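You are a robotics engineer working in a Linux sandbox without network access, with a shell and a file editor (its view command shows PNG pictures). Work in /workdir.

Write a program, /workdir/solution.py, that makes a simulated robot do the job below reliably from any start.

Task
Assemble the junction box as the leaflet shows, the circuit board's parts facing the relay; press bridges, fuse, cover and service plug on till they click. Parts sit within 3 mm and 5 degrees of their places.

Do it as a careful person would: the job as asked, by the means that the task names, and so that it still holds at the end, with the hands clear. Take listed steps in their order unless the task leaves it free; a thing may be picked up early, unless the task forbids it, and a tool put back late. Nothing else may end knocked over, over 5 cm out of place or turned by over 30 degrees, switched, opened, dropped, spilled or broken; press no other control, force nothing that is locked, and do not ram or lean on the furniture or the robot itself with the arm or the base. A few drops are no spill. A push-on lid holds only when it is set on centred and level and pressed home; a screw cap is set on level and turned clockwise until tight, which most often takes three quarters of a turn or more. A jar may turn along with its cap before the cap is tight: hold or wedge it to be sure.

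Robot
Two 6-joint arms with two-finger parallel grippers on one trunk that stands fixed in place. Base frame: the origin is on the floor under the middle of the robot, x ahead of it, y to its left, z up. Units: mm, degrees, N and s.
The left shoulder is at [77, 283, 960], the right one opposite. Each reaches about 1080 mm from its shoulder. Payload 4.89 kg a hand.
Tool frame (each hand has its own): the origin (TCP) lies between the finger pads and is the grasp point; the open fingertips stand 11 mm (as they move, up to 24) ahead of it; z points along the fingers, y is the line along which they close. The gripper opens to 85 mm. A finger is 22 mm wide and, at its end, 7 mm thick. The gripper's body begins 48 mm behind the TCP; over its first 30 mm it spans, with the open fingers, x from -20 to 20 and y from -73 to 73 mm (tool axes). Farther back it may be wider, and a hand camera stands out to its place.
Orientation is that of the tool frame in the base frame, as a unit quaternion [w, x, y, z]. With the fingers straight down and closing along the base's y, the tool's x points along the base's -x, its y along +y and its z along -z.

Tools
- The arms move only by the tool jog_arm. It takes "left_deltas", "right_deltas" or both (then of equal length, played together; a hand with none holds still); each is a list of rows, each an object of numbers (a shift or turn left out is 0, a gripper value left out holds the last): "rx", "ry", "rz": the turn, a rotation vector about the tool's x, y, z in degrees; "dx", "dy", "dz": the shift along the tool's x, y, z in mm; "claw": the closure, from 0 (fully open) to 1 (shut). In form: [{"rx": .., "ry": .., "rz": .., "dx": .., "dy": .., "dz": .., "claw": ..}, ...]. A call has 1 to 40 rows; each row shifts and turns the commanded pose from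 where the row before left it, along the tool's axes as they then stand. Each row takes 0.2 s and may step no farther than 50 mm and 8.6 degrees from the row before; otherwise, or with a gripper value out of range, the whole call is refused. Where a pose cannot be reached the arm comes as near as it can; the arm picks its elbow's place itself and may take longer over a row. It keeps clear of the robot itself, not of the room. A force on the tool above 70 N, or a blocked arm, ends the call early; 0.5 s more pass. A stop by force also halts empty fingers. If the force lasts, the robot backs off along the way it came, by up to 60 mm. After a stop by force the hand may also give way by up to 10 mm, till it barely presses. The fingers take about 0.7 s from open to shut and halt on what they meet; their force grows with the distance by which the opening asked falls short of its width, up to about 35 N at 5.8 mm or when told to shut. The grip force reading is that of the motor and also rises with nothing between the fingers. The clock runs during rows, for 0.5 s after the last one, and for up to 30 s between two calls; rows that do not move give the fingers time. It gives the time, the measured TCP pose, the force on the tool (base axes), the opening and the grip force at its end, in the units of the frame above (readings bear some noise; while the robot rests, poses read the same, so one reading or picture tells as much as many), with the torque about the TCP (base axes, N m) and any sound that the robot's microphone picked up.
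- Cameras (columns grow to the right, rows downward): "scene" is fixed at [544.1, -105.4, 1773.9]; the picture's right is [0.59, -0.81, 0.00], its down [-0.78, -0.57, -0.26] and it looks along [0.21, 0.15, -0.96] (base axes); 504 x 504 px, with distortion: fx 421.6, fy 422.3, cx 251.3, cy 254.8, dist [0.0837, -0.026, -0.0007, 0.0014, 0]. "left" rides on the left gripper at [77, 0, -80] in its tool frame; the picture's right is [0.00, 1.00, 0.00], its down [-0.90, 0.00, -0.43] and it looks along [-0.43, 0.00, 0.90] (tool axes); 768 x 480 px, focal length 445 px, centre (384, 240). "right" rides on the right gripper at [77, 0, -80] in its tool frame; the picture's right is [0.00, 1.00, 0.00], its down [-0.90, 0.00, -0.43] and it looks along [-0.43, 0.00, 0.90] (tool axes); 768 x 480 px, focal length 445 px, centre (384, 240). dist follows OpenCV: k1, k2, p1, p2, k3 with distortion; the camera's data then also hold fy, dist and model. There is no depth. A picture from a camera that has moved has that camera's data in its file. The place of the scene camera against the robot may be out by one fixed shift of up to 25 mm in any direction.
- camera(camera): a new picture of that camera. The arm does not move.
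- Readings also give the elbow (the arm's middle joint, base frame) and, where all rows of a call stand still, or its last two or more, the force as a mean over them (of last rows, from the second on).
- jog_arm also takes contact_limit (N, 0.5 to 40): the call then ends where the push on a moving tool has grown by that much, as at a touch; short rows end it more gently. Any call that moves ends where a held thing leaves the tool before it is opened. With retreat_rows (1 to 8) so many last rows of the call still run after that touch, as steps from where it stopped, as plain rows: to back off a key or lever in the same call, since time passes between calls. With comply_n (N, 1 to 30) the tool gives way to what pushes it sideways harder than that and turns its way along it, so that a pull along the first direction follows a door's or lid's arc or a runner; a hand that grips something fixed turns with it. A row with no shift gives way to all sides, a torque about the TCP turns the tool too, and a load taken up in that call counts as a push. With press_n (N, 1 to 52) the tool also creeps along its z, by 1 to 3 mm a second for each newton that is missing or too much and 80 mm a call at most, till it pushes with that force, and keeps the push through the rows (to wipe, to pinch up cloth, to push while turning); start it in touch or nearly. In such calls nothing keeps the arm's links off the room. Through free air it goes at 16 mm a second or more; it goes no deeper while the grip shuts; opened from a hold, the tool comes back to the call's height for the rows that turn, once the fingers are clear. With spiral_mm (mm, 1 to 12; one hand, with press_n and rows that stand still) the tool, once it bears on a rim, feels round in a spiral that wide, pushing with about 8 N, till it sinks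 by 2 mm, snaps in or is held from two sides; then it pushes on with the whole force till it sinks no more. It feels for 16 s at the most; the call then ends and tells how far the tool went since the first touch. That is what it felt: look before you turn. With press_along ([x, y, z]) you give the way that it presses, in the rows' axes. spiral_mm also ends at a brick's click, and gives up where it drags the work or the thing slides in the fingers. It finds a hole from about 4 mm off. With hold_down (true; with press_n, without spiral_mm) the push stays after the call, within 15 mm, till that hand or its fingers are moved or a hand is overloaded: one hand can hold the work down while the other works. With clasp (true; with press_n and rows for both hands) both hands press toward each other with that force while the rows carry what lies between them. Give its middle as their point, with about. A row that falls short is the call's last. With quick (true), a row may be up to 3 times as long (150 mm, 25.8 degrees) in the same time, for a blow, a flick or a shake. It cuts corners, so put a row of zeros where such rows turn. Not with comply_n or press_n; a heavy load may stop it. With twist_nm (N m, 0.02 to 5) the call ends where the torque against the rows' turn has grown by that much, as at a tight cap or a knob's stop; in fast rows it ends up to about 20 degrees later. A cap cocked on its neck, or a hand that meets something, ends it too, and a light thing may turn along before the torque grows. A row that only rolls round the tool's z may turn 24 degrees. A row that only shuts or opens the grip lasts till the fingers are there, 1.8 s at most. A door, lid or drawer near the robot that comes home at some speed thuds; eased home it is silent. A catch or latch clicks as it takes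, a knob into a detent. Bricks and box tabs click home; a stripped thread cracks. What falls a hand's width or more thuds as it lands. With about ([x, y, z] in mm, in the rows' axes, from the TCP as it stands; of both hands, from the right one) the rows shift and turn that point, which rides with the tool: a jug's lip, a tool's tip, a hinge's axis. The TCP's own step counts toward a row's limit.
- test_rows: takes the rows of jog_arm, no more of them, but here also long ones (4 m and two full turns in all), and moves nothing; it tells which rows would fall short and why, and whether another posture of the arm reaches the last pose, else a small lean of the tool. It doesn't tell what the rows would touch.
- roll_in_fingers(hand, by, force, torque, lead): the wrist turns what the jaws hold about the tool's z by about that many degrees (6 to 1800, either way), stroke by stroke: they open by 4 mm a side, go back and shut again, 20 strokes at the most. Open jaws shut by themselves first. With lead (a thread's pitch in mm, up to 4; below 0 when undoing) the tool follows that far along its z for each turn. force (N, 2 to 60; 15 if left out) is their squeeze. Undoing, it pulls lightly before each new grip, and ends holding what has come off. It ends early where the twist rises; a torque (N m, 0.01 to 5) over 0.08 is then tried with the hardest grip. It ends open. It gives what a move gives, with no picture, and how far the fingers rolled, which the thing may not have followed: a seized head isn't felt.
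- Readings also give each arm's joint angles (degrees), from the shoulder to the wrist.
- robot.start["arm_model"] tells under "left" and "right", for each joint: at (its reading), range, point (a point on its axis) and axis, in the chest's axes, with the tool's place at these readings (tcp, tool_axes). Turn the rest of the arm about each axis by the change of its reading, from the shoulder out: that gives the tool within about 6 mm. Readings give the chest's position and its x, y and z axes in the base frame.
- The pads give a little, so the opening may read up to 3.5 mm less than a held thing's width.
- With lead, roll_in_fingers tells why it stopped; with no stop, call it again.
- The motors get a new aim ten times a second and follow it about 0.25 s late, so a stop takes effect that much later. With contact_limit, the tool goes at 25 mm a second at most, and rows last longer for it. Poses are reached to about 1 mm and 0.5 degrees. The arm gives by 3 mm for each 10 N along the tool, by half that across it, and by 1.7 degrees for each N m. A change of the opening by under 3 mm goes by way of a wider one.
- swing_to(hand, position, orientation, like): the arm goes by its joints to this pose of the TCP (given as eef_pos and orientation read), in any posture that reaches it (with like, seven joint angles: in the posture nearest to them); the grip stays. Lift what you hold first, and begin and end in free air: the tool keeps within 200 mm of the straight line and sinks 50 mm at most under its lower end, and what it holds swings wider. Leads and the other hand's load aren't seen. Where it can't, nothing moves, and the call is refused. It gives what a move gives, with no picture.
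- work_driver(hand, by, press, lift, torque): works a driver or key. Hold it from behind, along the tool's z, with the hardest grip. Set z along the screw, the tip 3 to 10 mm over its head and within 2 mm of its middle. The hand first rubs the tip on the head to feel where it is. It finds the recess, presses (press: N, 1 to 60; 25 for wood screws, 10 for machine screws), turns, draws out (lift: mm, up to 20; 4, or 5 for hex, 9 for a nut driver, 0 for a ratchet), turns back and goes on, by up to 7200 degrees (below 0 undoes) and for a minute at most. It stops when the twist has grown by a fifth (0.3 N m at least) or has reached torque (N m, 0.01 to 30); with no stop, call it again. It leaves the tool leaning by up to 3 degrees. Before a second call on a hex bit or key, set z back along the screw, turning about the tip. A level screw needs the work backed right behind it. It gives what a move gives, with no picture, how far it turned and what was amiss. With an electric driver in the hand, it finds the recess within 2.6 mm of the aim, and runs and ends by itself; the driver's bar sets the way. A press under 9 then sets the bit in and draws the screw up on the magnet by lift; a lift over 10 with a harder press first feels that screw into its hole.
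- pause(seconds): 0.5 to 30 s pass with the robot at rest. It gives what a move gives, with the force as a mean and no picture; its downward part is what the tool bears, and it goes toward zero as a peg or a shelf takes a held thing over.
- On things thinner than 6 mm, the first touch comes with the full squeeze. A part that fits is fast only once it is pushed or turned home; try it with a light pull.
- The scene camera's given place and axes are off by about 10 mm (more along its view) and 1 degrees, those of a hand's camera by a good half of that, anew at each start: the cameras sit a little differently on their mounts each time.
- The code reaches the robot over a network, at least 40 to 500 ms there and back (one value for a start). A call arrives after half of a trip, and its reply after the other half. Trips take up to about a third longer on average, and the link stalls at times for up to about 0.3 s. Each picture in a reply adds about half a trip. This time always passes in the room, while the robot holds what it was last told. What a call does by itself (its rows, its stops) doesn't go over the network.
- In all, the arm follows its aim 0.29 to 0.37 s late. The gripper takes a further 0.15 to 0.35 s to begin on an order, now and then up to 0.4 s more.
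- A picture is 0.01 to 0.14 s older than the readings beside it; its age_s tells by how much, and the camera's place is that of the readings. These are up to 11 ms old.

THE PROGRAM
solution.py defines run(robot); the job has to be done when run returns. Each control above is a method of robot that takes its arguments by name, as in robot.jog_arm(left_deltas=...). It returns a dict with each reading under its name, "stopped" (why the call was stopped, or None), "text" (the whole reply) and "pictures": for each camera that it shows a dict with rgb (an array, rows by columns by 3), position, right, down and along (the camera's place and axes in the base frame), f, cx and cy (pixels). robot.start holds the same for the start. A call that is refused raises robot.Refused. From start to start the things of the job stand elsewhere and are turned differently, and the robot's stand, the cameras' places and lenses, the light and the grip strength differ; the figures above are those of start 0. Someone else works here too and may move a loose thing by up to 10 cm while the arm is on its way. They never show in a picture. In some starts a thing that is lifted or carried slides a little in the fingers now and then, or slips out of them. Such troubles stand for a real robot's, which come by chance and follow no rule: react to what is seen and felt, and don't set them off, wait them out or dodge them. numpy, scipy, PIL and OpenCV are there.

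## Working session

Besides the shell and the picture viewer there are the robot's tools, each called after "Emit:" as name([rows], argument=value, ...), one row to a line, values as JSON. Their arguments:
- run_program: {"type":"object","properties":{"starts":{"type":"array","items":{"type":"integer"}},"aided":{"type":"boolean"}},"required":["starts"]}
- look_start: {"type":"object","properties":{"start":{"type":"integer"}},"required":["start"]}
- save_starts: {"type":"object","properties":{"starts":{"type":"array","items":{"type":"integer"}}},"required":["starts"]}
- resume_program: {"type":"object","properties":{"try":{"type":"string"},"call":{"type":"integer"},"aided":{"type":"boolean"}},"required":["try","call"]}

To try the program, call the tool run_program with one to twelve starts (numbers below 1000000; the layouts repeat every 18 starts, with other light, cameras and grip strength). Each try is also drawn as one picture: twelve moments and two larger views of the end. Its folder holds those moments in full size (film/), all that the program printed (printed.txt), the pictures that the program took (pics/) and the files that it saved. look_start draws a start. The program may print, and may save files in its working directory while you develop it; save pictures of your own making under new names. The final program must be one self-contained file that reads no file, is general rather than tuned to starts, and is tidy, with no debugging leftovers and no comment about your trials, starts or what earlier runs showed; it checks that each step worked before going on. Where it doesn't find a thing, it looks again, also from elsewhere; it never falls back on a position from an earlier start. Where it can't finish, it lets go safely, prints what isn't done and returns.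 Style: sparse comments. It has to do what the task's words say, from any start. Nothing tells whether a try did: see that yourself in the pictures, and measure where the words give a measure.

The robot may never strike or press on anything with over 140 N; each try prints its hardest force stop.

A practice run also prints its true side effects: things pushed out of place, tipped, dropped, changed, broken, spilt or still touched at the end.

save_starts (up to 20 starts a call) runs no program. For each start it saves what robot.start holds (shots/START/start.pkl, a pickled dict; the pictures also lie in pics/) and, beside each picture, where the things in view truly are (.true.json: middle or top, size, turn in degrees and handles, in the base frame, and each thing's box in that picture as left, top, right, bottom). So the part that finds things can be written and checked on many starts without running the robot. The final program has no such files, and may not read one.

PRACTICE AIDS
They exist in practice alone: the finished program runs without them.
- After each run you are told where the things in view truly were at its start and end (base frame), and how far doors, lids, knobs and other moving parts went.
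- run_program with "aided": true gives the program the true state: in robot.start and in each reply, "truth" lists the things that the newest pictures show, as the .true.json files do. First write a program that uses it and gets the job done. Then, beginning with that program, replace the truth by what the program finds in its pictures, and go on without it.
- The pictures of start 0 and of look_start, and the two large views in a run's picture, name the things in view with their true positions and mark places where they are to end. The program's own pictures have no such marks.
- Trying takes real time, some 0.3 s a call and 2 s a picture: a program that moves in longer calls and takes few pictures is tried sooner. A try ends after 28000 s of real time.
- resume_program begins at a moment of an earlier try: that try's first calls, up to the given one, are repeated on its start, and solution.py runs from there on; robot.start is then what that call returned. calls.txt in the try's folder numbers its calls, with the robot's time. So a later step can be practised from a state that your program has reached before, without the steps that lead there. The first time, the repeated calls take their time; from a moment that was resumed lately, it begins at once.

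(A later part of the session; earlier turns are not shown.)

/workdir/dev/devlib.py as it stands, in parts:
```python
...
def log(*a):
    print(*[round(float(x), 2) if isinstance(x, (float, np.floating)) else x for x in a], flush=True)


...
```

Emit:
run_program(starts=[0,1,2,3,4,5], aided=true)

```text
start 0: the program ran to its end; ended at 614 s after 313 calls; force stops 0; side effects: none; picture: runs/013_start0/film.png
truly, at the start (base frame, mm): junction box base middle [845.0, 146.0, 775.0], turned -99.0 degrees; black contactor middle [951.0, -40.0, 766.0], turned -104.0 degrees; black contactor middle [694.0, -211.0, 766.0], turned -86.0 degrees; blue relay middle [868.0, -107.0, 757.0], turned 176.0 degrees; gold resistor middle [1015.0, -11.0, 754.0], turned 151.0 degrees; green circuit board middle [965.0, 422.0, 771.0], turned -87.0 degrees; white fuse middle [688.0, 28.0, 755.0], turned 47.0 degrees; copper bridge middle [844.0, -272.0, 749.0], turned -86.0 degrees; copper bridge middle [718.0, -90.0, 749.0], turned -149.0 degrees; clear cover middle [834.0, 461.0, 783.0], turned -81.0 degrees; orange service plug middle [693.0, 353.0, 765.0], turned -20.0 degrees
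truly, at the end (base frame, mm): junction box base middle [843.0, 147.0, 775.0], turned -99.0 degrees; black contactor middle [867.0, 67.0, 774.0], turned -98.0 degrees; black contactor middle [889.0, 216.0, 774.0], turned -99.0 degrees; blue relay middle [798.0, 146.0, 765.0], turned -98.0 degrees; gold resistor middle [788.0, 79.0, 762.0], turned -98.0 degrees; green circuit board middle [835.0, 148.0, 775.0], turned -99.0 degrees; white fuse middle [811.0, 223.0, 775.0], turned 81.0 degrees; copper bridge middle [871.0, 97.0, 800.0], turned -98.0 degrees; copper bridge middle [885.0, 187.0, 800.0], turned -98.0 degrees; clear cover middle [843.0, 147.0, 792.0], turned -98.0 degrees; orange service plug middle [878.0, 142.0, 815.0], turned -98.0 degrees
look 84 at 534.8]
   base 1 of 1 [0.11 0.2  0.04]
   seated [0.1 0.2 0.3 0.5 0.  0. ] 0.74
cover left grip 0 direct [832.8 461.3 739.8 -81.    0.    0. ]
      [look 85 at 538.0]
   measured [833.4 461.2 739.8 -81.1   0.    0. ] share 0.96 moved [ 0.2  0.6  0.  -0.1  0.   0. ]
      [look 86 at 544.5]
   measured [833.5 461.2 739.8 -81.1   0.    0. ] share 1.0 moved [-0.1  0.1  0.   0.   0.   0. ]
   measured [833.5 461.2 739.8 -81.1   0.    0. ] share 0.96 moved [ 0. -0.  0.  0.  0.  0.]
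   gap 11.8 force [ 0.4 -1.2  0. ] off [ 0.9 -0.3  0.1  0.1  0.2 -0. ]
      [look 87 at 548.7]
   hold [ 0.2  0.9  0.4 -0.   0.  -0. ] share 0.9 gap 11.8 TRUE [ 0.4 -0.3 -0.8] tilt 0 yaw 0
   lifted None 11.8 [-0.2 -0.5 -2.9]
      [look 88 at 550.9]
   hold [ 0.2 -0.2 -0.  -0.  -0.  -0. ] share 0.88 gap 11.8 TRUE [ 0.8  0.2 -0.5] tilt 0 yaw 0
      [look 89 at 556.5]
   hold [ 0.3  0.3 -0.1 -0.   0.2 -0. ] share 0.87 gap 11.8 TRUE [ 0.5 -0.  -0.8] tilt 0 yaw 0
   base 1 of 1 [ 0.02 -0.31 -0.03]
   down [-0.5  0.9  0.1  0.  -0.1 -0.1] [3.8 2.5 2.9] 11.8  snap
      [look 90 at 563.4]
   hold [ 0.2 -0.2 -0.3  0.   0.1 -0. ] share 0.86 gap 11.8 TRUE [ 0.7  0.3 -0.7] tilt 0 yaw 0
      [look 91 at 571.3]
   base 1 of 1 [ 0.17 -0.14  0.  ]
   seated [-0.2  0.2 -0.2  0.1  0.   0. ] 0.93
service plug left grip 0 direct [691.4 354.1 739.8 159.9   0.    0. ]
      [look 92 at 575.9]
   measured [692.1 354.  739.8 159.9   0.    0. ] share 1.0 moved [-0.7 -0.2  0.  -0.1  0.   0. ]
      [look 93 at 581.2]
   measured [692.2 354.2 739.8 160.1   0.    0. ] share 0.96 moved [-0.1 -0.2  0.   0.3  0.   0. ]
   measured [692.2 354.1 739.8 160.1   0.    0. ] share 0.98 moved [ 0.   0.1  0.  -0.1  0.   0. ]
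   gap 14.0 force [-0.2  0.5  0.5] off [ 0.1 -0.5  0.5  0.2  0.4 -0.1]
      [look 94 at 585.2]
   hold [-0.6  0.4  1.4 -0.   0.3  0. ] share 0.83 gap 14.0 TRUE [-1.  -0.2 -0.2] tilt 0 yaw 0
   lifted None 14.0 [-0.1  0.7 -0.5]
      [look 95 at 587.3]
   hold [ 0.2 -0.3 -0.1 -0.  -0.1  0. ] share 0.86 gap 14.0 TRUE [-1.   0.1  0.1] tilt 0 yaw 0
      [look 96 at 592.7]
   hold [-0.1 -0.8 -0.2 -0.   0.1 -0. ] share 0.9 gap 14.0 TRUE [-0.3  0.1 -0.1] tilt 0 yaw 0
   base 1 of 1 [-0.52  0.98 -0.06]
   down [ 0.1 -0.3  0.8  0.1  0.1 -0.2] [-1.1  1.2  6.3] 14.0  snap
      [look 97 at 601.1]
   hold [-5.3 -0.8 -0.9 -0.  -2.4  0. ] share 0.58 gap 14.0 TRUE [-0.5 -0.1  0.2] tilt 0 yaw 0
      [look 98 at 608.4]
   base 2 of 3 [-0.11 -0.17 -0.03]
   seated [-0.4  0.4  0.1  0.3  0.   0. ] 1.0

start 1: the program ran to its end; ended at 580 s after 297 calls; force stops 0; side effects: none; picture: runs/013_start1/film.png
truly, at the start (base frame, mm): junction box base middle [786.0, 34.0, 775.0], turned 10.0 degrees; black contactor middle [725.0, -294.0, 766.0], turned 169.0 degrees; black contactor middle [726.0, -219.0, 766.0], turned 75.0 degrees; blue relay middle [592.0, -1.0, 757.0], turned 122.0 degrees; gold resistor middle [783.0, -205.0, 754.0], turned -102.0 degrees; green circuit board middle [907.0, 208.0, 771.0], turned -89.0 degrees; white fuse middle [796.0, -117.0, 755.0], turned -13.0 degrees; copper bridge middle [646.0, -271.0, 749.0], turned 67.0 degrees; copper bridge middle [921.0, -183.0, 749.0], turned -91.0 degrees; clear cover middle [746.0, 312.0, 783.0], turned -88.0 degrees; orange service plug middle [600.0, 166.0, 765.0], turned -161.0 degrees
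truly, at the end (base frame, mm): junction box base middle [787.0, 34.0, 775.0], turned 10.0 degrees; black contactor middle [707.0, 56.0, 774.0], turned -171.0 degrees; black contactor middle [855.0, 81.0, 774.0], turned 9.0 degrees; blue relay middle [803.0, -8.0, 765.0], turned -170.0 degrees; gold resistor middle [869.0, 3.0, 762.0], turned -170.0 degrees; green circuit board middle [789.0, 26.0, 775.0], turned 10.0 degrees; white fuse middle [725.0, -21.0, 775.0], turned 10.0 degrees; copper bridge middle [736.0, 61.0, 800.0], turned 10.0 degrees; copper bridge middle [826.0, 76.0, 800.0], turned -170.0 degrees; clear cover middle [787.0, 34.0, 792.0], turned 10.0 degrees; orange service plug middle [781.0, 69.0, 815.0], turned -170.0 degrees
irect [744.2 310.7 740.5 -87.    0.    0. ]
      [look 88 at 502.9]
   measured [746.  311.9 740.5 -87.9   0.    0. ] share 0.93 moved [-1.1  1.9  0.  -0.9  0.   0. ]
      [look 89 at 509.6]
   measured [746.4 311.7 740.5 -87.9   0.    0. ] share 0.81 moved [ 0.2  0.4  0.  -0.   0.   0. ]
   measured [746.3 311.8 740.5 -87.9   0.    0. ] share 0.83 moved [-0.1 -0.1  0.  -0.   0.   0. ]
   gap 12.1 force [ 0.3 -0.2  0.4] off [-0.1 -1.3 -0.9 -0.   0.2 -0. ]
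      [look 90 at 514.0]
   hold [-0.1  0.5  0.8 -0.  -0.3  0. ] share 0.8 gap 12.1 TRUE [ 0.3 -0.1  1. ] tilt 0 yaw -0
   lifted None 12.1 [ 0.  -0.7 -3.4]
      [look 91 at 516.3]
   hold [ 0.1  0.1 -0.6  0.  -0.1 -0. ] share 0.87 gap 12.1 TRUE [-0.   0.3  0.4] tilt 0 yaw -0
      [look 92 at 522.5]
   hold [-0.2 -0.6 -0.1  0.  -0.1 -0. ] share 0.7 gap 12.1 TRUE [-0.3  0.1  0.4] tilt 0 yaw -1
   base 1 of 1 [ 0.19 -0.2  -0.  ]
   down [-0.6  0.8  0.1 -0.   0.1  0. ] [-2.8  4.2 -1.8] 12.1 15 (left hand): the force on the tool changed by as much as  snap
      [look 93 at 529.8]
   hold [-0.3 -0.9 -0.1 -0.   0.1  0. ] share 0.69 gap 12.1 TRUE [-0.1 -0.2  0.1] tilt 0 yaw 0
      [look 94 at 537.4]
   base 0 of 1 
   seated [-0.1  0.4 -0.   0.   0.   0. ] 0.92
service plug left grip 0 direct [600.5 166.3 740.5  18.7   0.    0. ]
      [look 95 at 540.5]
   measured [600.  165.9 740.5  18.8   0.    0. ] share 1.0 moved [-0.5 -0.2  0.   0.1  0.   0. ]
      [look 96 at 546.3]
   measured [599.6 165.9 740.5  18.7   0.    0. ] share 1.0 moved [-0.4  0.1  0.  -0.1  0.   0. ]
   measured [599.7 165.9 740.5  18.8   0.    0. ] share 1.0 moved [ 0.1 -0.1  0.   0.   0.   0. ]
   gap 14.1 force [-0.5 -0.7 -0.5] off [-0.5  0.1  0.1 -0.2 -0.   0. ]
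      [look 97 at 550.5]
   hold [-0.8 -0.5  1.3 -0.   0.4  0. ] share 0.91 gap 14.1 TRUE [-0.3 -0.   0.6] tilt 0 yaw -0
   lifted None 14.1 [-0.2  0.7 -0.9]
      [look 98 at 552.7]
   hold [ 0.1  0.1  0.5 -0.   0.  -0. ] share 0.88 gap 14.1 TRUE [-0.3 -0.1  0.7] tilt 0 yaw -0
      [look 99 at 556.7]
   hold [-0.3  0.2  0.3  0.   0.1  0. ] share 0.89 gap 14.1 TRUE [0.1 0.2 0.9] tilt 0 yaw 0
   base 1 of 2 [ 0.04  0.48 -0.06]
   down [-0.5  0.6  0.7  0.2 -0.1  0.1] [0.1 0.3 1.4] 14.1 25 (left hand): the force on the tool changed by as much as  snap
      [look 100 at 565.6]
   hold [-4.8 -0.1 -0.1 -0.  -2.3  0. ] share 0.58 gap 14.1 TRUE [-0.1  0.1  0.9] tilt 0 yaw 0
      [look 101 at 573.3]
   base 2 of 3 [-0.19  0.01  0.04]
   seated [ 0.3 -0.2 -1.1  0.4  0.   0. ] 1.0

start 2: the program ran to its end; ended at 503 s after 269 calls; force stops 0; side effects: none; picture: runs/013_start2/film.png
truly, at the start (base frame, mm): junction box base middle [659.0, 78.0, 775.0], turned -92.0 degrees; black contactor middle [629.0, -270.0, 766.0], turned 111.0 degrees; black contactor middle [632.0, -152.0, 766.0], turned 87.0 degrees; blue relay middle [462.0, 64.0, 757.0], turned 46.0 degrees; gold resistor middle [541.0, -298.0, 754.0], turned 16.0 degrees; green circuit board middle [786.0, 358.0, 771.0], turned -124.0 degrees; white fuse middle [482.0, -38.0, 755.0], turned 23.0 degrees; copper bridge middle [703.0, -189.0, 749.0], turned 59.0 degrees; copper bridge middle [482.0, -170.0, 749.0], turned 28.0 degrees; clear cover middle [568.0, 375.0, 783.0], turned -177.0 degrees; orange service plug middle [482.0, 137.0, 765.0], turned -67.0 degrees; board holder middle [790.0, 355.0, 748.0], turned -124.0 degrees
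truly, at the end (base frame, mm): junction box base middle [659.0, 79.0, 775.0], turned -92.0 degrees; black contactor middle [691.0, 2.0, 774.0], turned 88.0 degrees; black contactor middle [697.0, 152.0, 774.0], turned 88.0 degrees; blue relay middle [614.0, 73.0, 765.0], turned 88.0 degrees; gold resistor middle [612.0, 6.0, 762.0], turned 88.0 degrees; green circuit board middle [650.0, 79.0, 775.0], turned -92.0 degrees; white fuse middle [618.0, 150.0, 775.0], turned 88.0 degrees; copper bridge middle [692.0, 32.0, 800.0], turned 88.0 degrees; copper bridge middle [696.0, 123.0, 800.0], turned 88.0 degrees; clear cover middle [659.0, 79.0, 792.0], turned -92.0 degrees; orange service plug middle [694.0, 77.0, 815.0], turned -92.0 degrees
   0. ]
      [look 76 at 426.2]
   measured [ 567.9  375.6  740.6 -176.9    0.     0. ] share 0.89 moved [ 0.2 -0.3  0.   0.1  0.   0. ]
      [look 77 at 432.7]
   measured [ 568.5  375.9  740.6 -177.     0.     0. ] share 0.92 moved [-0.7 -0.3  0.  -0.1  0.   0. ]
   measured [ 568.5  375.9  740.6 -177.     0.     0. ] share 0.83 moved [ 0.1  0.   0.  -0.   0.   0. ]
   gap 12.1 force [ 0.4  0.7 -0.5] off [ 0.5 -0.2 -0.1 -0.1 -0.1  0.1]
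      [look 78 at 436.8]
   hold [-0.2  0.6  0.   0.   0.2  0. ] share 0.89 gap 12.1 TRUE [0.4 0.5 0. ] tilt 0 yaw -0
   lifted None 12.1 [ 0.4 -1.  -2.2]
      [look 79 at 439.0]
   hold [ 0.1  0.2 -0.3  0.   0.1  0. ] share 0.92 gap 12.1 TRUE [0.1 0.6 0.2] tilt 0 yaw -0
      [look 80 at 444.8]
   hold [-0.3 -0.  -0.4  0.   0.  -0. ] share 0.9 gap 12.1 TRUE [ 0.3 -0.2  0.3] tilt 0 yaw -0
   base 1 of 1 [ 0.21 -0.15  0.  ]
   down [-0.3  0.8 -0.1 -0.   0.3 -0. ] [-1.2 -0.4 -1.7] 12.1 15 (left hand): the force on the tool changed by as much as  snap
      [look 81 at 451.9]
   hold [-0.5 -0.  -0.7  0.   0.1  0. ] share 0.89 gap 12.1 TRUE [-0.2  0.2 -0.1] tilt 0 yaw -0
      [look 82 at 458.9]
   base 1 of 1 [0.09 0.01 0.01]
   seated [-0.   0.6  0.2 -0.1  0.   0. ] 0.92
service plug left grip 0 direct [481.  136.7 740.6 112.9   0.    0. ]
      [look 83 at 465.0]
   measured [482.  136.9 740.6 113.4   0.    0. ] share 1.0 moved [-0.2 -1.   0.   0.5  0.   0. ]
      [look 84 at 470.3]
   measured [482.2 137.1 740.6 113.5   0.    0. ] share 1.0 moved [ 0.1 -0.3  0.   0.1  0.   0. ]
   measured [482.1 137.1 740.6 113.6   0.    0. ] share 1.0 moved [-0.   0.1  0.   0.   0.   0. ]
   gap 14.1 force [ 0.4 -1.4 -0.1] off [-0.2 -0.   0.4  0.1 -0.1  0.2]
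      [look 85 at 474.2]
   hold [-0.6  0.5  0.6  0.   0.6  0. ] share 0.88 gap 14.1 TRUE [-0.  -0.   0.7] tilt 0 yaw -0
   lifted None 14.1 [ 0.4 -0.3 -1. ]
      [look 86 at 476.3]
   hold [-0.2 -0.   0.5  0.  -0.   0. ] share 0.87 gap 14.1 TRUE [-0.   0.   0.7] tilt 0 yaw -0
      [look 87 at 481.1]
   hold [ 0.  -0.1  0.1  0.   0.2 -0. ] share 0.84 gap 14.1 TRUE [-0.6  0.3  0.6] tilt 0 yaw -0
   base 2 of 2 [-0.13  0.92 -0.12]
   down [-0.1  0.6  0.3  0.1  0.1  0.2] [-0.3  0.1  0.8] 14.1 25 (left hand): the force on the tool changed by as much as  snap
      [look 88 at 489.7]
   hold [ 0.2 -0.1  0.   0.   1.1 -0. ] share 0.66 gap 14.1 TRUE [-0.5  0.2  0.6] tilt 0 yaw -0
      [look 89 at 496.8]
   base 3 of 3 [-0.43 -0.02 -0.02]
   seated [-0.1  0.3  0.5  0.2  0.   0. ] 1.0

start 3: the program ran to its end; ended at 609 s after 271 calls; force stops 0; side effects: none; picture: runs/013_start3/film.png
truly, at the start (base frame, mm): junction box base middle [635.0, 86.0, 775.0], turned 5.0 degrees; black contactor middle [668.0, -259.0, 766.0], turned 147.0 degrees; black contactor middle [705.0, -107.0, 766.0], turned -81.0 degrees; blue relay middle [830.0, -14.0, 757.0], turned 100.0 degrees; gold resistor middle [557.0, -162.0, 754.0], turned 128.0 degrees; green circuit board middle [839.0, 310.0, 771.0], turned -105.0 degrees; white fuse middle [743.0, -38.0, 755.0], turned 169.0 degrees; copper bridge middle [543.0, -235.0, 749.0], turned -33.0 degrees; copper bridge middle [604.0, -50.0, 749.0], turned 94.0 degrees; clear cover middle [685.0, 417.0, 783.0], turned -99.0 degrees; orange service plug middle [595.0, 224.0, 765.0], turned -69.0 degrees; board holder middle [843.0, 309.0, 748.0], turned -105.0 degrees
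truly, at the end (base frame, mm): junction box base middle [634.0, 86.0, 775.0], turned 5.0 degrees; black contactor middle [556.0, 114.0, 774.0], turned -175.0 degrees; black contactor middle [706.0, 127.0, 774.0], turned 5.0 degrees; blue relay middle [646.0, 43.0, 765.0], turned -175.0 degrees; gold resistor middle [713.0, 49.0, 762.0], turned -175.0 degrees; green circuit board middle [635.0, 77.0, 775.0], turned 5.0 degrees; white fuse middle [569.0, 36.0, 775.0], turned -175.0 degrees; copper bridge middle [586.0, 117.0, 800.0], turned 5.0 degrees; copper bridge middle [676.0, 125.0, 800.0], turned -175.0 degrees; clear cover middle [634.0, 86.0, 792.0], turned 5.0 degrees; orange service plug middle [631.0, 121.0, 815.0], turned 5.0 degrees
2 740.  -99.    0.    0. ]
      [look 76 at 520.7]
   measured [685.2 416.4 740.  -99.2   0.    0. ] share 0.94 moved [-0.3  0.7  0.  -0.2  0.   0. ]
      [look 77 at 528.5]
   measured [685.2 416.7 740.  -99.1   0.    0. ] share 0.94 moved [-0.3 -0.1  0.   0.1  0.   0. ]
   measured [685.2 416.6 740.  -99.1   0.    0. ] share 0.94 moved [ 0.1  0.   0.  -0.   0.   0. ]
   gap 12.1 force [ 0.  -1.2  0.8] off [-0.5  0.   0.4  0.2  0.  -0. ]
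      [look 78 at 533.8]
   hold [-0.1 -0.3  0.5 -0.  -0.1  0. ] share 0.89 gap 12.1 TRUE [ 0.4 -0.3 -0.6] tilt 0 yaw 0
   lifted None 12.1 [ 0.  -0.3 -3.1]
      [look 79 at 536.6]
   hold [ 0.1  0.1 -0.1  0.  -0.2 -0. ] share 0.85 gap 12.1 TRUE [ 0.1 -0.3 -0.5] tilt 0 yaw 0
      [look 80 at 543.5]
   hold [ 0.7  0.4 -0.1  0.  -0.1  0. ] share 0.85 gap 12.1 TRUE [-0.  -0.4  0.5] tilt 0 yaw -0
   base 1 of 1 [ 0.17 -0.07  0.01]
   down [ 0.2  0.6  0.3 -0.1 -0.   0.1] [ 0.1  0.9 -2.5] 12.1 15 (left hand): the force on the tool changed by as much as  snap
      [look 81 at 551.8]
   hold [ 0.7  0.3 -0.2 -0.  -0.   0. ] share 0.8 gap 12.1 TRUE [ 0.7 -0.  -0.3] tilt 0 yaw -0
      [look 82 at 560.2]
   base 1 of 1 [-0.13 -0.07 -0.02]
   seated [-0.5  0.3  0.1 -0.1  0.   0. ] 0.99
service plug left grip 0 direct [594.5 223.5 740.  111.1   0.    0. ]
      [look 83 at 564.8]
   measured [594.8 224.1 740.  110.9   0.    0. ] share 1.0 moved [ 0.5 -0.5  0.  -0.2  0.   0. ]
      [look 84 at 571.2]
   measured [594.7 224.1 740.  110.8   0.    0. ] share 1.0 moved [-0.   0.1  0.  -0.1  0.   0. ]
   measured [594.7 224.1 740.  110.9   0.    0. ] share 1.0 moved [ 0. -0.  0.  0.  0.  0.]
   gap 13.9 force [ 0.   0.  -0.1] off [ 0.6  0.3  0.3  0.1 -0.1 -0.1]
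      [look 85 at 576.2]
   hold [-0.5 -0.7  1.   0.   0.4  0. ] share 0.91 gap 13.9 TRUE [-0.3 -0.1  0. ] tilt 0 yaw 0
   lifted None 13.9 [ 0.2  0.8 -0.4]
      [look 86 at 578.9]
   hold [ 0.   0.6 -0.   0.   0.   0. ] share 0.88 gap 13.9 TRUE [-0.7  0.4  0. ] tilt 0 yaw 0
      [look 87 at 584.2]
   hold [ 0.3  0.6 -0.1 -0.   0.1  0. ] share 0.97 gap 13.9 TRUE [ 0.1  0.  -0.5] tilt 0 yaw -0
   base 2 of 2 [-0.36  0.56 -0.1 ]
   down [ 0.2  0.1  0.6  0.2  0.  -0.1] [-0.2  0.2 -2.4] 13.9 25 (left hand): the force on the tool changed by as much as  snap
      [look 88 at 593.9]
   hold [-2.8  0.7 -0.6 -0.  -3.6  0. ] share 0.63 gap 13.9 TRUE [-0.3  0.3  0.2] tilt 0 yaw -0
      [look 89 at 602.2]
   base 3 of 3 [-0.52  0.29  0.14]
   seated [-0.7  0.2 -0.5 -0.1  0.   0. ] 1.0

start 4: the program ran to its end; ended at 975 s after 493 calls; force stops 0; side effects: none; picture: runs/013_start4/film.png
truly, at the start (base frame, mm): junction box base middle [810.0, 118.0, 775.0], turned -93.0 degrees; black contactor middle [783.0, -278.0, 766.0], turned 145.0 degrees; black contactor middle [942.0, -30.0, 766.0], turned 93.0 degrees; blue relay middle [741.0, -177.0, 757.0], turned -89.0 degrees; gold resistor middle [801.0, -349.0, 754.0], turned -28.0 degrees; green circuit board middle [927.0, 321.0, 771.0], turned -52.0 degrees; white fuse middle [810.0, -92.0, 755.0], turned 109.0 degrees; copper bridge middle [910.0, -188.0, 749.0], turned 108.0 degrees; copper bridge middle [706.0, -108.0, 749.0], turned -145.0 degrees; clear cover middle [721.0, 425.0, 783.0], turned -98.0 degrees; orange service plug middle [626.0, 184.0, 765.0], turned 91.0 degrees; board holder middle [931.0, 324.0, 748.0], turned -52.0 degrees
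truly, at the end (base frame, mm): junction box base middle [807.0, 115.0, 775.0], turned -92.0 degrees; black contactor middle [844.0, 189.0, 774.0], turned 88.0 degrees; black contactor middle [839.0, 39.0, 774.0], turned 88.0 degrees; blue relay middle [763.0, 109.0, 765.0], turned -92.0 degrees; gold resistor middle [760.0, 42.0, 762.0], turned 88.0 degrees; green circuit board middle [796.0, 115.0, 775.0], turned -92.0 degrees; white fuse middle [766.0, 187.0, 775.0], turned 88.0 degrees; copper bridge middle [841.0, 69.0, 800.0], turned 88.0 degrees; copper bridge middle [844.0, 160.0, 800.0], turned -92.0 degrees; clear cover middle [807.0, 115.0, 792.0], turned -92.0 degrees; orange service plug middle [842.0, 114.0, 815.0], turned 88.0 degrees
0.9 -97.5   0.    0. ]
      [look 142 at 900.8]
   measured [721.4 424.8 740.9 -97.9   0.    0. ] share 0.83 moved [ 0.3  1.4  0.  -0.4  0.   0. ]
      [look 143 at 906.9]
   measured [721.1 425.2 740.9 -97.7   0.    0. ] share 0.82 moved [-0.3 -0.4  0.   0.1  0.   0. ]
   measured [721.1 425.1 740.9 -97.7   0.    0. ] share 0.85 moved [0. 0. 0. 0. 0. 0.]
   gap 12.1 force [0.3 0.4 0.3] off [ 0.6  0.3 -1.  -0.  -0.   0.2]
      [look 144 at 911.2]
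   hold [-0.5 -0.5  0.4 -0.   0.3  0. ] share 0.83 gap 12.1 TRUE [ 0.1 -0.1  0.3] tilt 0 yaw -0
   lifted None 12.1 [ 0.  -0.3 -2.6]
      [look 145 at 913.4]
   hold [ 0.3  0.3  0.3 -0.   0.1  0. ] share 0.85 gap 12.1 TRUE [ 0.1 -0.3  0.5] tilt 0 yaw -0
      [look 146 at 919.0]
   hold [ 0.   0.5  4.1 -0.   0.1 -0. ] share 0.76 gap 12.1 TRUE [ 0.  -0.2  5. ] tilt 0 yaw -0
   base 1 of 1 [-0.01  0.23  0.03]
   down [-0.1  0.6  4.3 -0.1  0.1  0.2] [ 0.4 -0.6 -1.8] 12.1 14 (left hand): the force on the tool changed by as much as  snap
      [look 147 at 925.5]
   hold [-0.3  0.6  4.1  0.   0.2  0. ] share 0.77 gap 12.1 TRUE [-0.2  0.5  4.7] tilt 0 yaw 0
      [look 148 at 932.6]
   base 1 of 1 [ 0.09 -0.1  -0.  ]
   seated [-0.4  0.3 -0.3  0.   0.   0. ] 0.8
service plug left grip 0 direct [625.6 183.7 740.9  91.5   0.    0. ]
      [look 149 at 939.2]
   measured [625.4 183.5 740.9  91.5   0.    0. ] share 1.0 moved [-0.2  0.3  0.   0.   0.   0. ]
      [look 150 at 944.4]
   measured [625.  183.9 740.9  91.2   0.    0. ] share 0.95 moved [ 0.4  0.3  0.  -0.3  0.   0. ]
   measured [625.1 183.8 740.9  91.2   0.    0. ] share 0.97 moved [-0.1 -0.1  0.   0.   0.   0. ]
   gap 14.0 force [0.2 0.7 0.6] off [-0.3 -0.3  0.6  0.1  0.  -0. ]
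      [look 151 at 948.3]
   hold [-0.4 -0.5  0.9  0.   0.3 -0. ] share 0.84 gap 14.0 TRUE [0.2 0.2 0.9] tilt 0 yaw -0
   lifted None 14.0 [ 0.2 -0.2  0.2]
      [look 152 at 950.4]
   hold [-0.1 -0.2  0.4 -0.   0.1  0. ] share 0.88 gap 14.0 TRUE [-0.5 -0.   1.1] tilt 0 yaw -0
      [look 153 at 955.1]
   hold [ 0.3 -0.   5.7 -0.   0.1  0. ] share 0.88 gap 14.0 TRUE [-0.2 -0.2  7. ] tilt 0 yaw -0
   base 2 of 2 [-0.54  0.26 -0.03]
   down [ 0.1  0.   7.1  0.1 -0.1  0.1] [-0.6 -0.3  1.3] 14.0 22 (left hand): the force on the tool changed by as much as  snap
      [look 154 at 962.6]
   hold [ 0.4 -0.2  6.4 -0.   0.  -0. ] share 0.67 gap 14.0 TRUE [-0.1 -0.2  7.6] tilt 0 yaw -0
      [look 155 at 969.1]
   base 3 of 3 [ 0.03 -0.08 -0.  ]
   seated [-0.1  0.5  0.5  0.2  0.   0. ] 1.0

start 5: the program ran to its end; ended at 550 s after 297 calls; force stops 0; side effects: none; picture: runs/013_start5/film.png
truly, at the start (base frame, mm): junction box base middle [710.0, 45.0, 775.0], turned -93.0 degrees; black contactor middle [562.0, 51.0, 766.0], turned 73.0 degrees; black contactor middle [843.0, 178.0, 766.0], turned -17.0 degrees; blue relay middle [644.0, -225.0, 757.0], turned 124.0 degrees; gold resistor middle [669.0, -304.0, 754.0], turned 176.0 degrees; green circuit board middle [873.0, 302.0, 771.0], turned -103.0 degrees; white fuse middle [563.0, 144.0, 755.0], turned -88.0 degrees; copper bridge middle [560.0, -180.0, 749.0], turned 149.0 degrees; copper bridge middle [564.0, -90.0, 749.0], turned 97.0 degrees; clear cover middle [751.0, 378.0, 783.0], turned -90.0 degrees; orange service plug middle [581.0, 394.0, 765.0], turned -179.0 degrees
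truly, at the end (base frame, mm): junction box base middle [709.0, 45.0, 775.0], turned -93.0 degrees; black contactor middle [748.0, 117.0, 774.0], turned 87.0 degrees; black contactor middle [739.0, -33.0, 774.0], turned -93.0 degrees; blue relay middle [664.0, 39.0, 765.0], turned 87.0 degrees; gold resistor middle [660.0, -27.0, 762.0], turned -93.0 degrees; green circuit board middle [700.0, 45.0, 775.0], turned -93.0 degrees; white fuse middle [669.0, 117.0, 775.0], turned -93.0 degrees; copper bridge middle [741.0, -3.0, 800.0], turned 87.0 degrees; copper bridge middle [747.0, 88.0, 800.0], turned 87.0 degrees; clear cover middle [709.0, 45.0, 792.0], turned -93.0 degrees; orange service plug middle [744.0, 43.0, 815.0], turned 87.0 degrees
 direct [580.4 393.6 740.7   1.5   0.    0. ]
      [look 85 at 465.1]
   measured [580.4 393.6 740.7   1.5   0.    0. ] share 0.0 moved [0. 0. 0. 0. 0. 0.]
TROUBLE service plug the service plug is not where it was
   at [ 580.5  393.2  909.2 -178.4    0.   179.8] 31.7 [ 0.2  0.8 -0.3]
      [look 86 at 465.1]
      [look 87 at 470.5]
      [look 88 at 472.9]
      [look 89 at 475.8]
      [look 90 at 478.2]
      [look 91 at 484.0]
      [look 92 at 486.4]
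      [look 93 at 489.3]
      [look 94 at 491.7]
   thing base [708.5  44.9 740.7 -93.1   0.    0. ] 0.79
   thing contactor [747.4 117.9 748.7  86.9   0.    0. ] 0.0
   thing contactor [739.4 -31.9 748.7  86.9   0.    0. ] 0.0
   thing bridge [745.8  88.5 790.3  86.9   0.    0. ] 0.0
   thing bridge [741.   -2.4 790.3  86.9   0.    0. ] 0.0
   thing fuse [668.3 117.2 760.7  86.9   0.    0. ] 0.0
   thing resistor [660.5 -27.6 748.7  86.9   0.    0. ] 0.0
   thing relay [664.1  39.3 748.7  86.9   0.    0. ] 0.0
   thing circuit board [703.5  45.2 748.7 -93.1   0.    0. ] 0.0
   thing cover [708.5  44.9 748.7 -93.1   0.    0. ] 0.0
   thing board holder [876.9 301.8 740.7  77.2   0.    0. ] 0.92
   thing service plug [552.8 438.9 740.7  -0.8   0.    0. ] 0.96
   thing leaflet [930.   75.  740.7 -89.    0.    0. ] 0.96
service plug left grip 0 direct [552.8 438.9 740.7  -0.8   0.    0. ]
      [look 95 at 511.6]
   measured [552.6 438.7 740.7  -0.6   0.    0. ] share 1.0 moved [-0.1 -0.2  0.   0.1  0.   0. ]
      [look 96 at 516.1]
   measured [552.6 438.7 740.7  -0.8   0.    0. ] share 1.0 moved [ 0.  -0.   0.  -0.2  0.   0. ]
   measured [552.6 438.7 740.7  -0.8   0.    0. ] share 1.0 moved [-0.  0.  0.  0.  0.  0.]
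   gap 14.0 force [ 0.3 -0.3  0.1] off [-0.1  0.4  0.4  0.  -0.   0.3]
      [look 97 at 520.1]
   hold [-0.5 -0.2  1.  -0.   0.4  0. ] share 0.89 gap 14.0 TRUE [-0.4  0.1  0.7] tilt 0 yaw -0
   lifted None 14.0 [-0.1  0.4  0. ]
      [look 98 at 522.2]
   hold [ 0.2  0.5 -0.   0.   0.   0. ] share 0.92 gap 14.0 TRUE [-0.2  0.4  0.1] tilt 0 yaw -0
      [look 99 at 528.3]
   hold [ 0.4 -0.3 -0.2 -0.   0.  -0. ] share 0.96 gap 14.0 TRUE [-0.   0.2  0.9] tilt 0 yaw -0
   base 1 of 1 [ 0.03 -0.24 -0.02]
   down [-0.5  1.4  0.8  0.2  0.1  0.2] [3.8 1.3 8. ] 14.0  snap
      [look 100 at 536.7]
   hold [ 0.3 -1.   0.1  0.  -0.1 -0. ] share 0.69 gap 14.0 TRUE [-0.4 -0.4  1.1] tilt 0 yaw -0
      [look 101 at 543.8]
   base 3 of 3 [-0.32  0.49 -0.07]
   seated [-0.1 -0.3  0.3  0.5  0.   0. ] 1.0
```

```bash
cd /workdir; sed -i 's/    print(\*\[round(float(x), 2) if isinstance(x, (float, np.floating)) else x for x in a\], flush=True)/    print(*[round(float(x), 2) if isinstance(x, (float, np.floating)) else x for x in a], flush=True, file=_STATE.setdefault("log", None) or _STATE.update(log=open("log.txt", "w")) or _STATE["log"])/' dev/devlib.py; for i in 0 1 2 3 4 5; do echo "== $i"; grep -E "calib|TROUBLE|lost|staged|GAVE|refused|^   at " runs/013_start$i/printed.txt | cut -c1-330; done
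```

```text
== 0
calibration 8 39 [ 7.64 -3.31  4.09 -0.66  0.06 -0.32 -0.99  3.72  0.76  0.    0.76  0.25 -8.98  2.56 -0.24 -0.44] rms 0.43
contactor K2 right grip 24 staged [947.3 -40.3 739.8  76.5   0.    0. ]
bridge at K2 right grip 0 staged [ 842.5 -270.6  739.8   94.2    0.     0. ]
resistor left grip 42 staged [1014.4  -10.4  739.8  151.2    0.     0. ]
== 1
calibration 10 49 [ -1.1   -3.26  -0.36  -0.28  -0.29  -0.23  -0.45  -0.78 -12.82  -0.3    0.49   0.06  -0.21  -4.79   0.54  -0.3 ] rms 0.35
TROUBLE contactor K1 the contactor is not where it was
   at [ 725.3 -294.   826.2  169.1   -0.2  179.9] 54.6 [ 0.3 -0.3 -0.1]
TROUBLE contactor K1 the contactor is not where it was
   at [ 725.8 -294.3  890.3  169.    -0.2  179.9] 54.6 [ 0.  -0.1  0. ]
TROUBLE resistor no free way for the right arm
   at [ 868.8    3.4  817.9 -170.4   -0.1 -179.9] 30.0 [-0.3  0.2 -0.4]
== 2
calibration 11 53 [ 0.29 -3.38 -5.73 -0.49  0.32  0.17 -3.77 -1.99  1.11 -0.03  0.27  0.32 -3.59  1.78  0.6   2.16] rms 0.37
== 3
calibration 11 54 [-3.68  0.05  0.01  0.2  -0.12  0.4   1.89 -1.59 -7.17  0.84 -0.08 -0.2  -9.22  8.89 -0.05 -0.84] rms 0.34
== 4
calibration 8 38 [-3.41 -3.51  0.32 -0.19 -0.17 -0.47  3.49  2.63  1.56  0.44 -0.4  -0.08  5.75 -2.32  0.88  0.82] rms 0.35
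contactor K1 right grip 0 staged [ 782.2 -278.3  740.9  145.4    0.     0. ]
TROUBLE contactor K1 the left arm was stopped: stopped in row 14 (left hand): the held thing left the tool; the commanded pose is now the measured one
   at [738.6 -91.3 871.5 124.8  -0.1 179.9] 0.3 [ 0.2 -0.9  0.8]
   lost [{'name': 'black contactor', 'centre': [694.0, -206.0, 766.0], 'size': [44.0, 36.0, 53.0], 'yaw': 140.0, 'tilt': 0, 'foot_top_z': [740.0, 793.0]}, {'name': 'black contactor', 'centre': [942.0, -30.0, 766.0], 'size': [44.0, 36.0, 53.0], 'yaw': 93.0, 'tilt': 0, 'foot_top_z': [740.0, 793.0]}]
contactor K2 right grip 41 staged [942.  -30.4 740.9  92.2   0.    0. ]
TROUBLE fuse the fuse does not go in
   at [ 769.7  187.   809.6   87.    -0.3 -180. ] 22.1 [1.3 4.  1. ]
TROUBLE fuse the fuse does not go in
   at [767.4 186.6 807.6  87.2  -0.2 179.9] 21.7 [ 1.1  1.5 -3.5]
TROUBLE resistor the resistor was not lifted
   at [ 800.4 -350.   801.8  151.6    0.1 -179.9] 0.1 [ 0.6 -0.1 -0.4]
   lost [{'name': 'gold resistor', 'centre': [799.0, -347.0, 754.0], 'size': [50.0, 18.0, 28.0], 'yaw': -29.0, 'tilt': 0, 'foot_top_z': [740.0, 768.0]}]
TROUBLE resistor the right arm was stopped: stopped in row 16 (right hand): the held thing left the tool; the commanded pose is now the measured one
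   at [ 777.6 -137.   833.6 -146.2   -0.1 -179.8] 0.0 [-0.5 -0.5 -0.9]
   lost [{'name': 'gold resistor', 'centre': [787.0, -245.0, 754.0], 'size': [50.0, 18.0, 28.0], 'yaw': 2.0, 'tilt': 0, 'foot_top_z': [740.0, 768.0]}]
== 5
calibration 10 48 [-6.89  1.72  5.73 -0.06 -0.11 -0.73  2.74  0.78 -4.55 -0.18 -0.11 -0.35  5.27  1.68  0.65  0.87] rms 0.44
TROUBLE service plug the service plug is not where it was
   at [ 580.6  393.2  824.4 -178.4    0.   179.9] 31.7 [ 0.1 -0.5  0. ]
TROUBLE service plug the service plug is not where it was
   at [ 580.5  393.2  909.2 -178.4    0.   179.8] 31.7 [ 0.2  0.8 -0.3]
```

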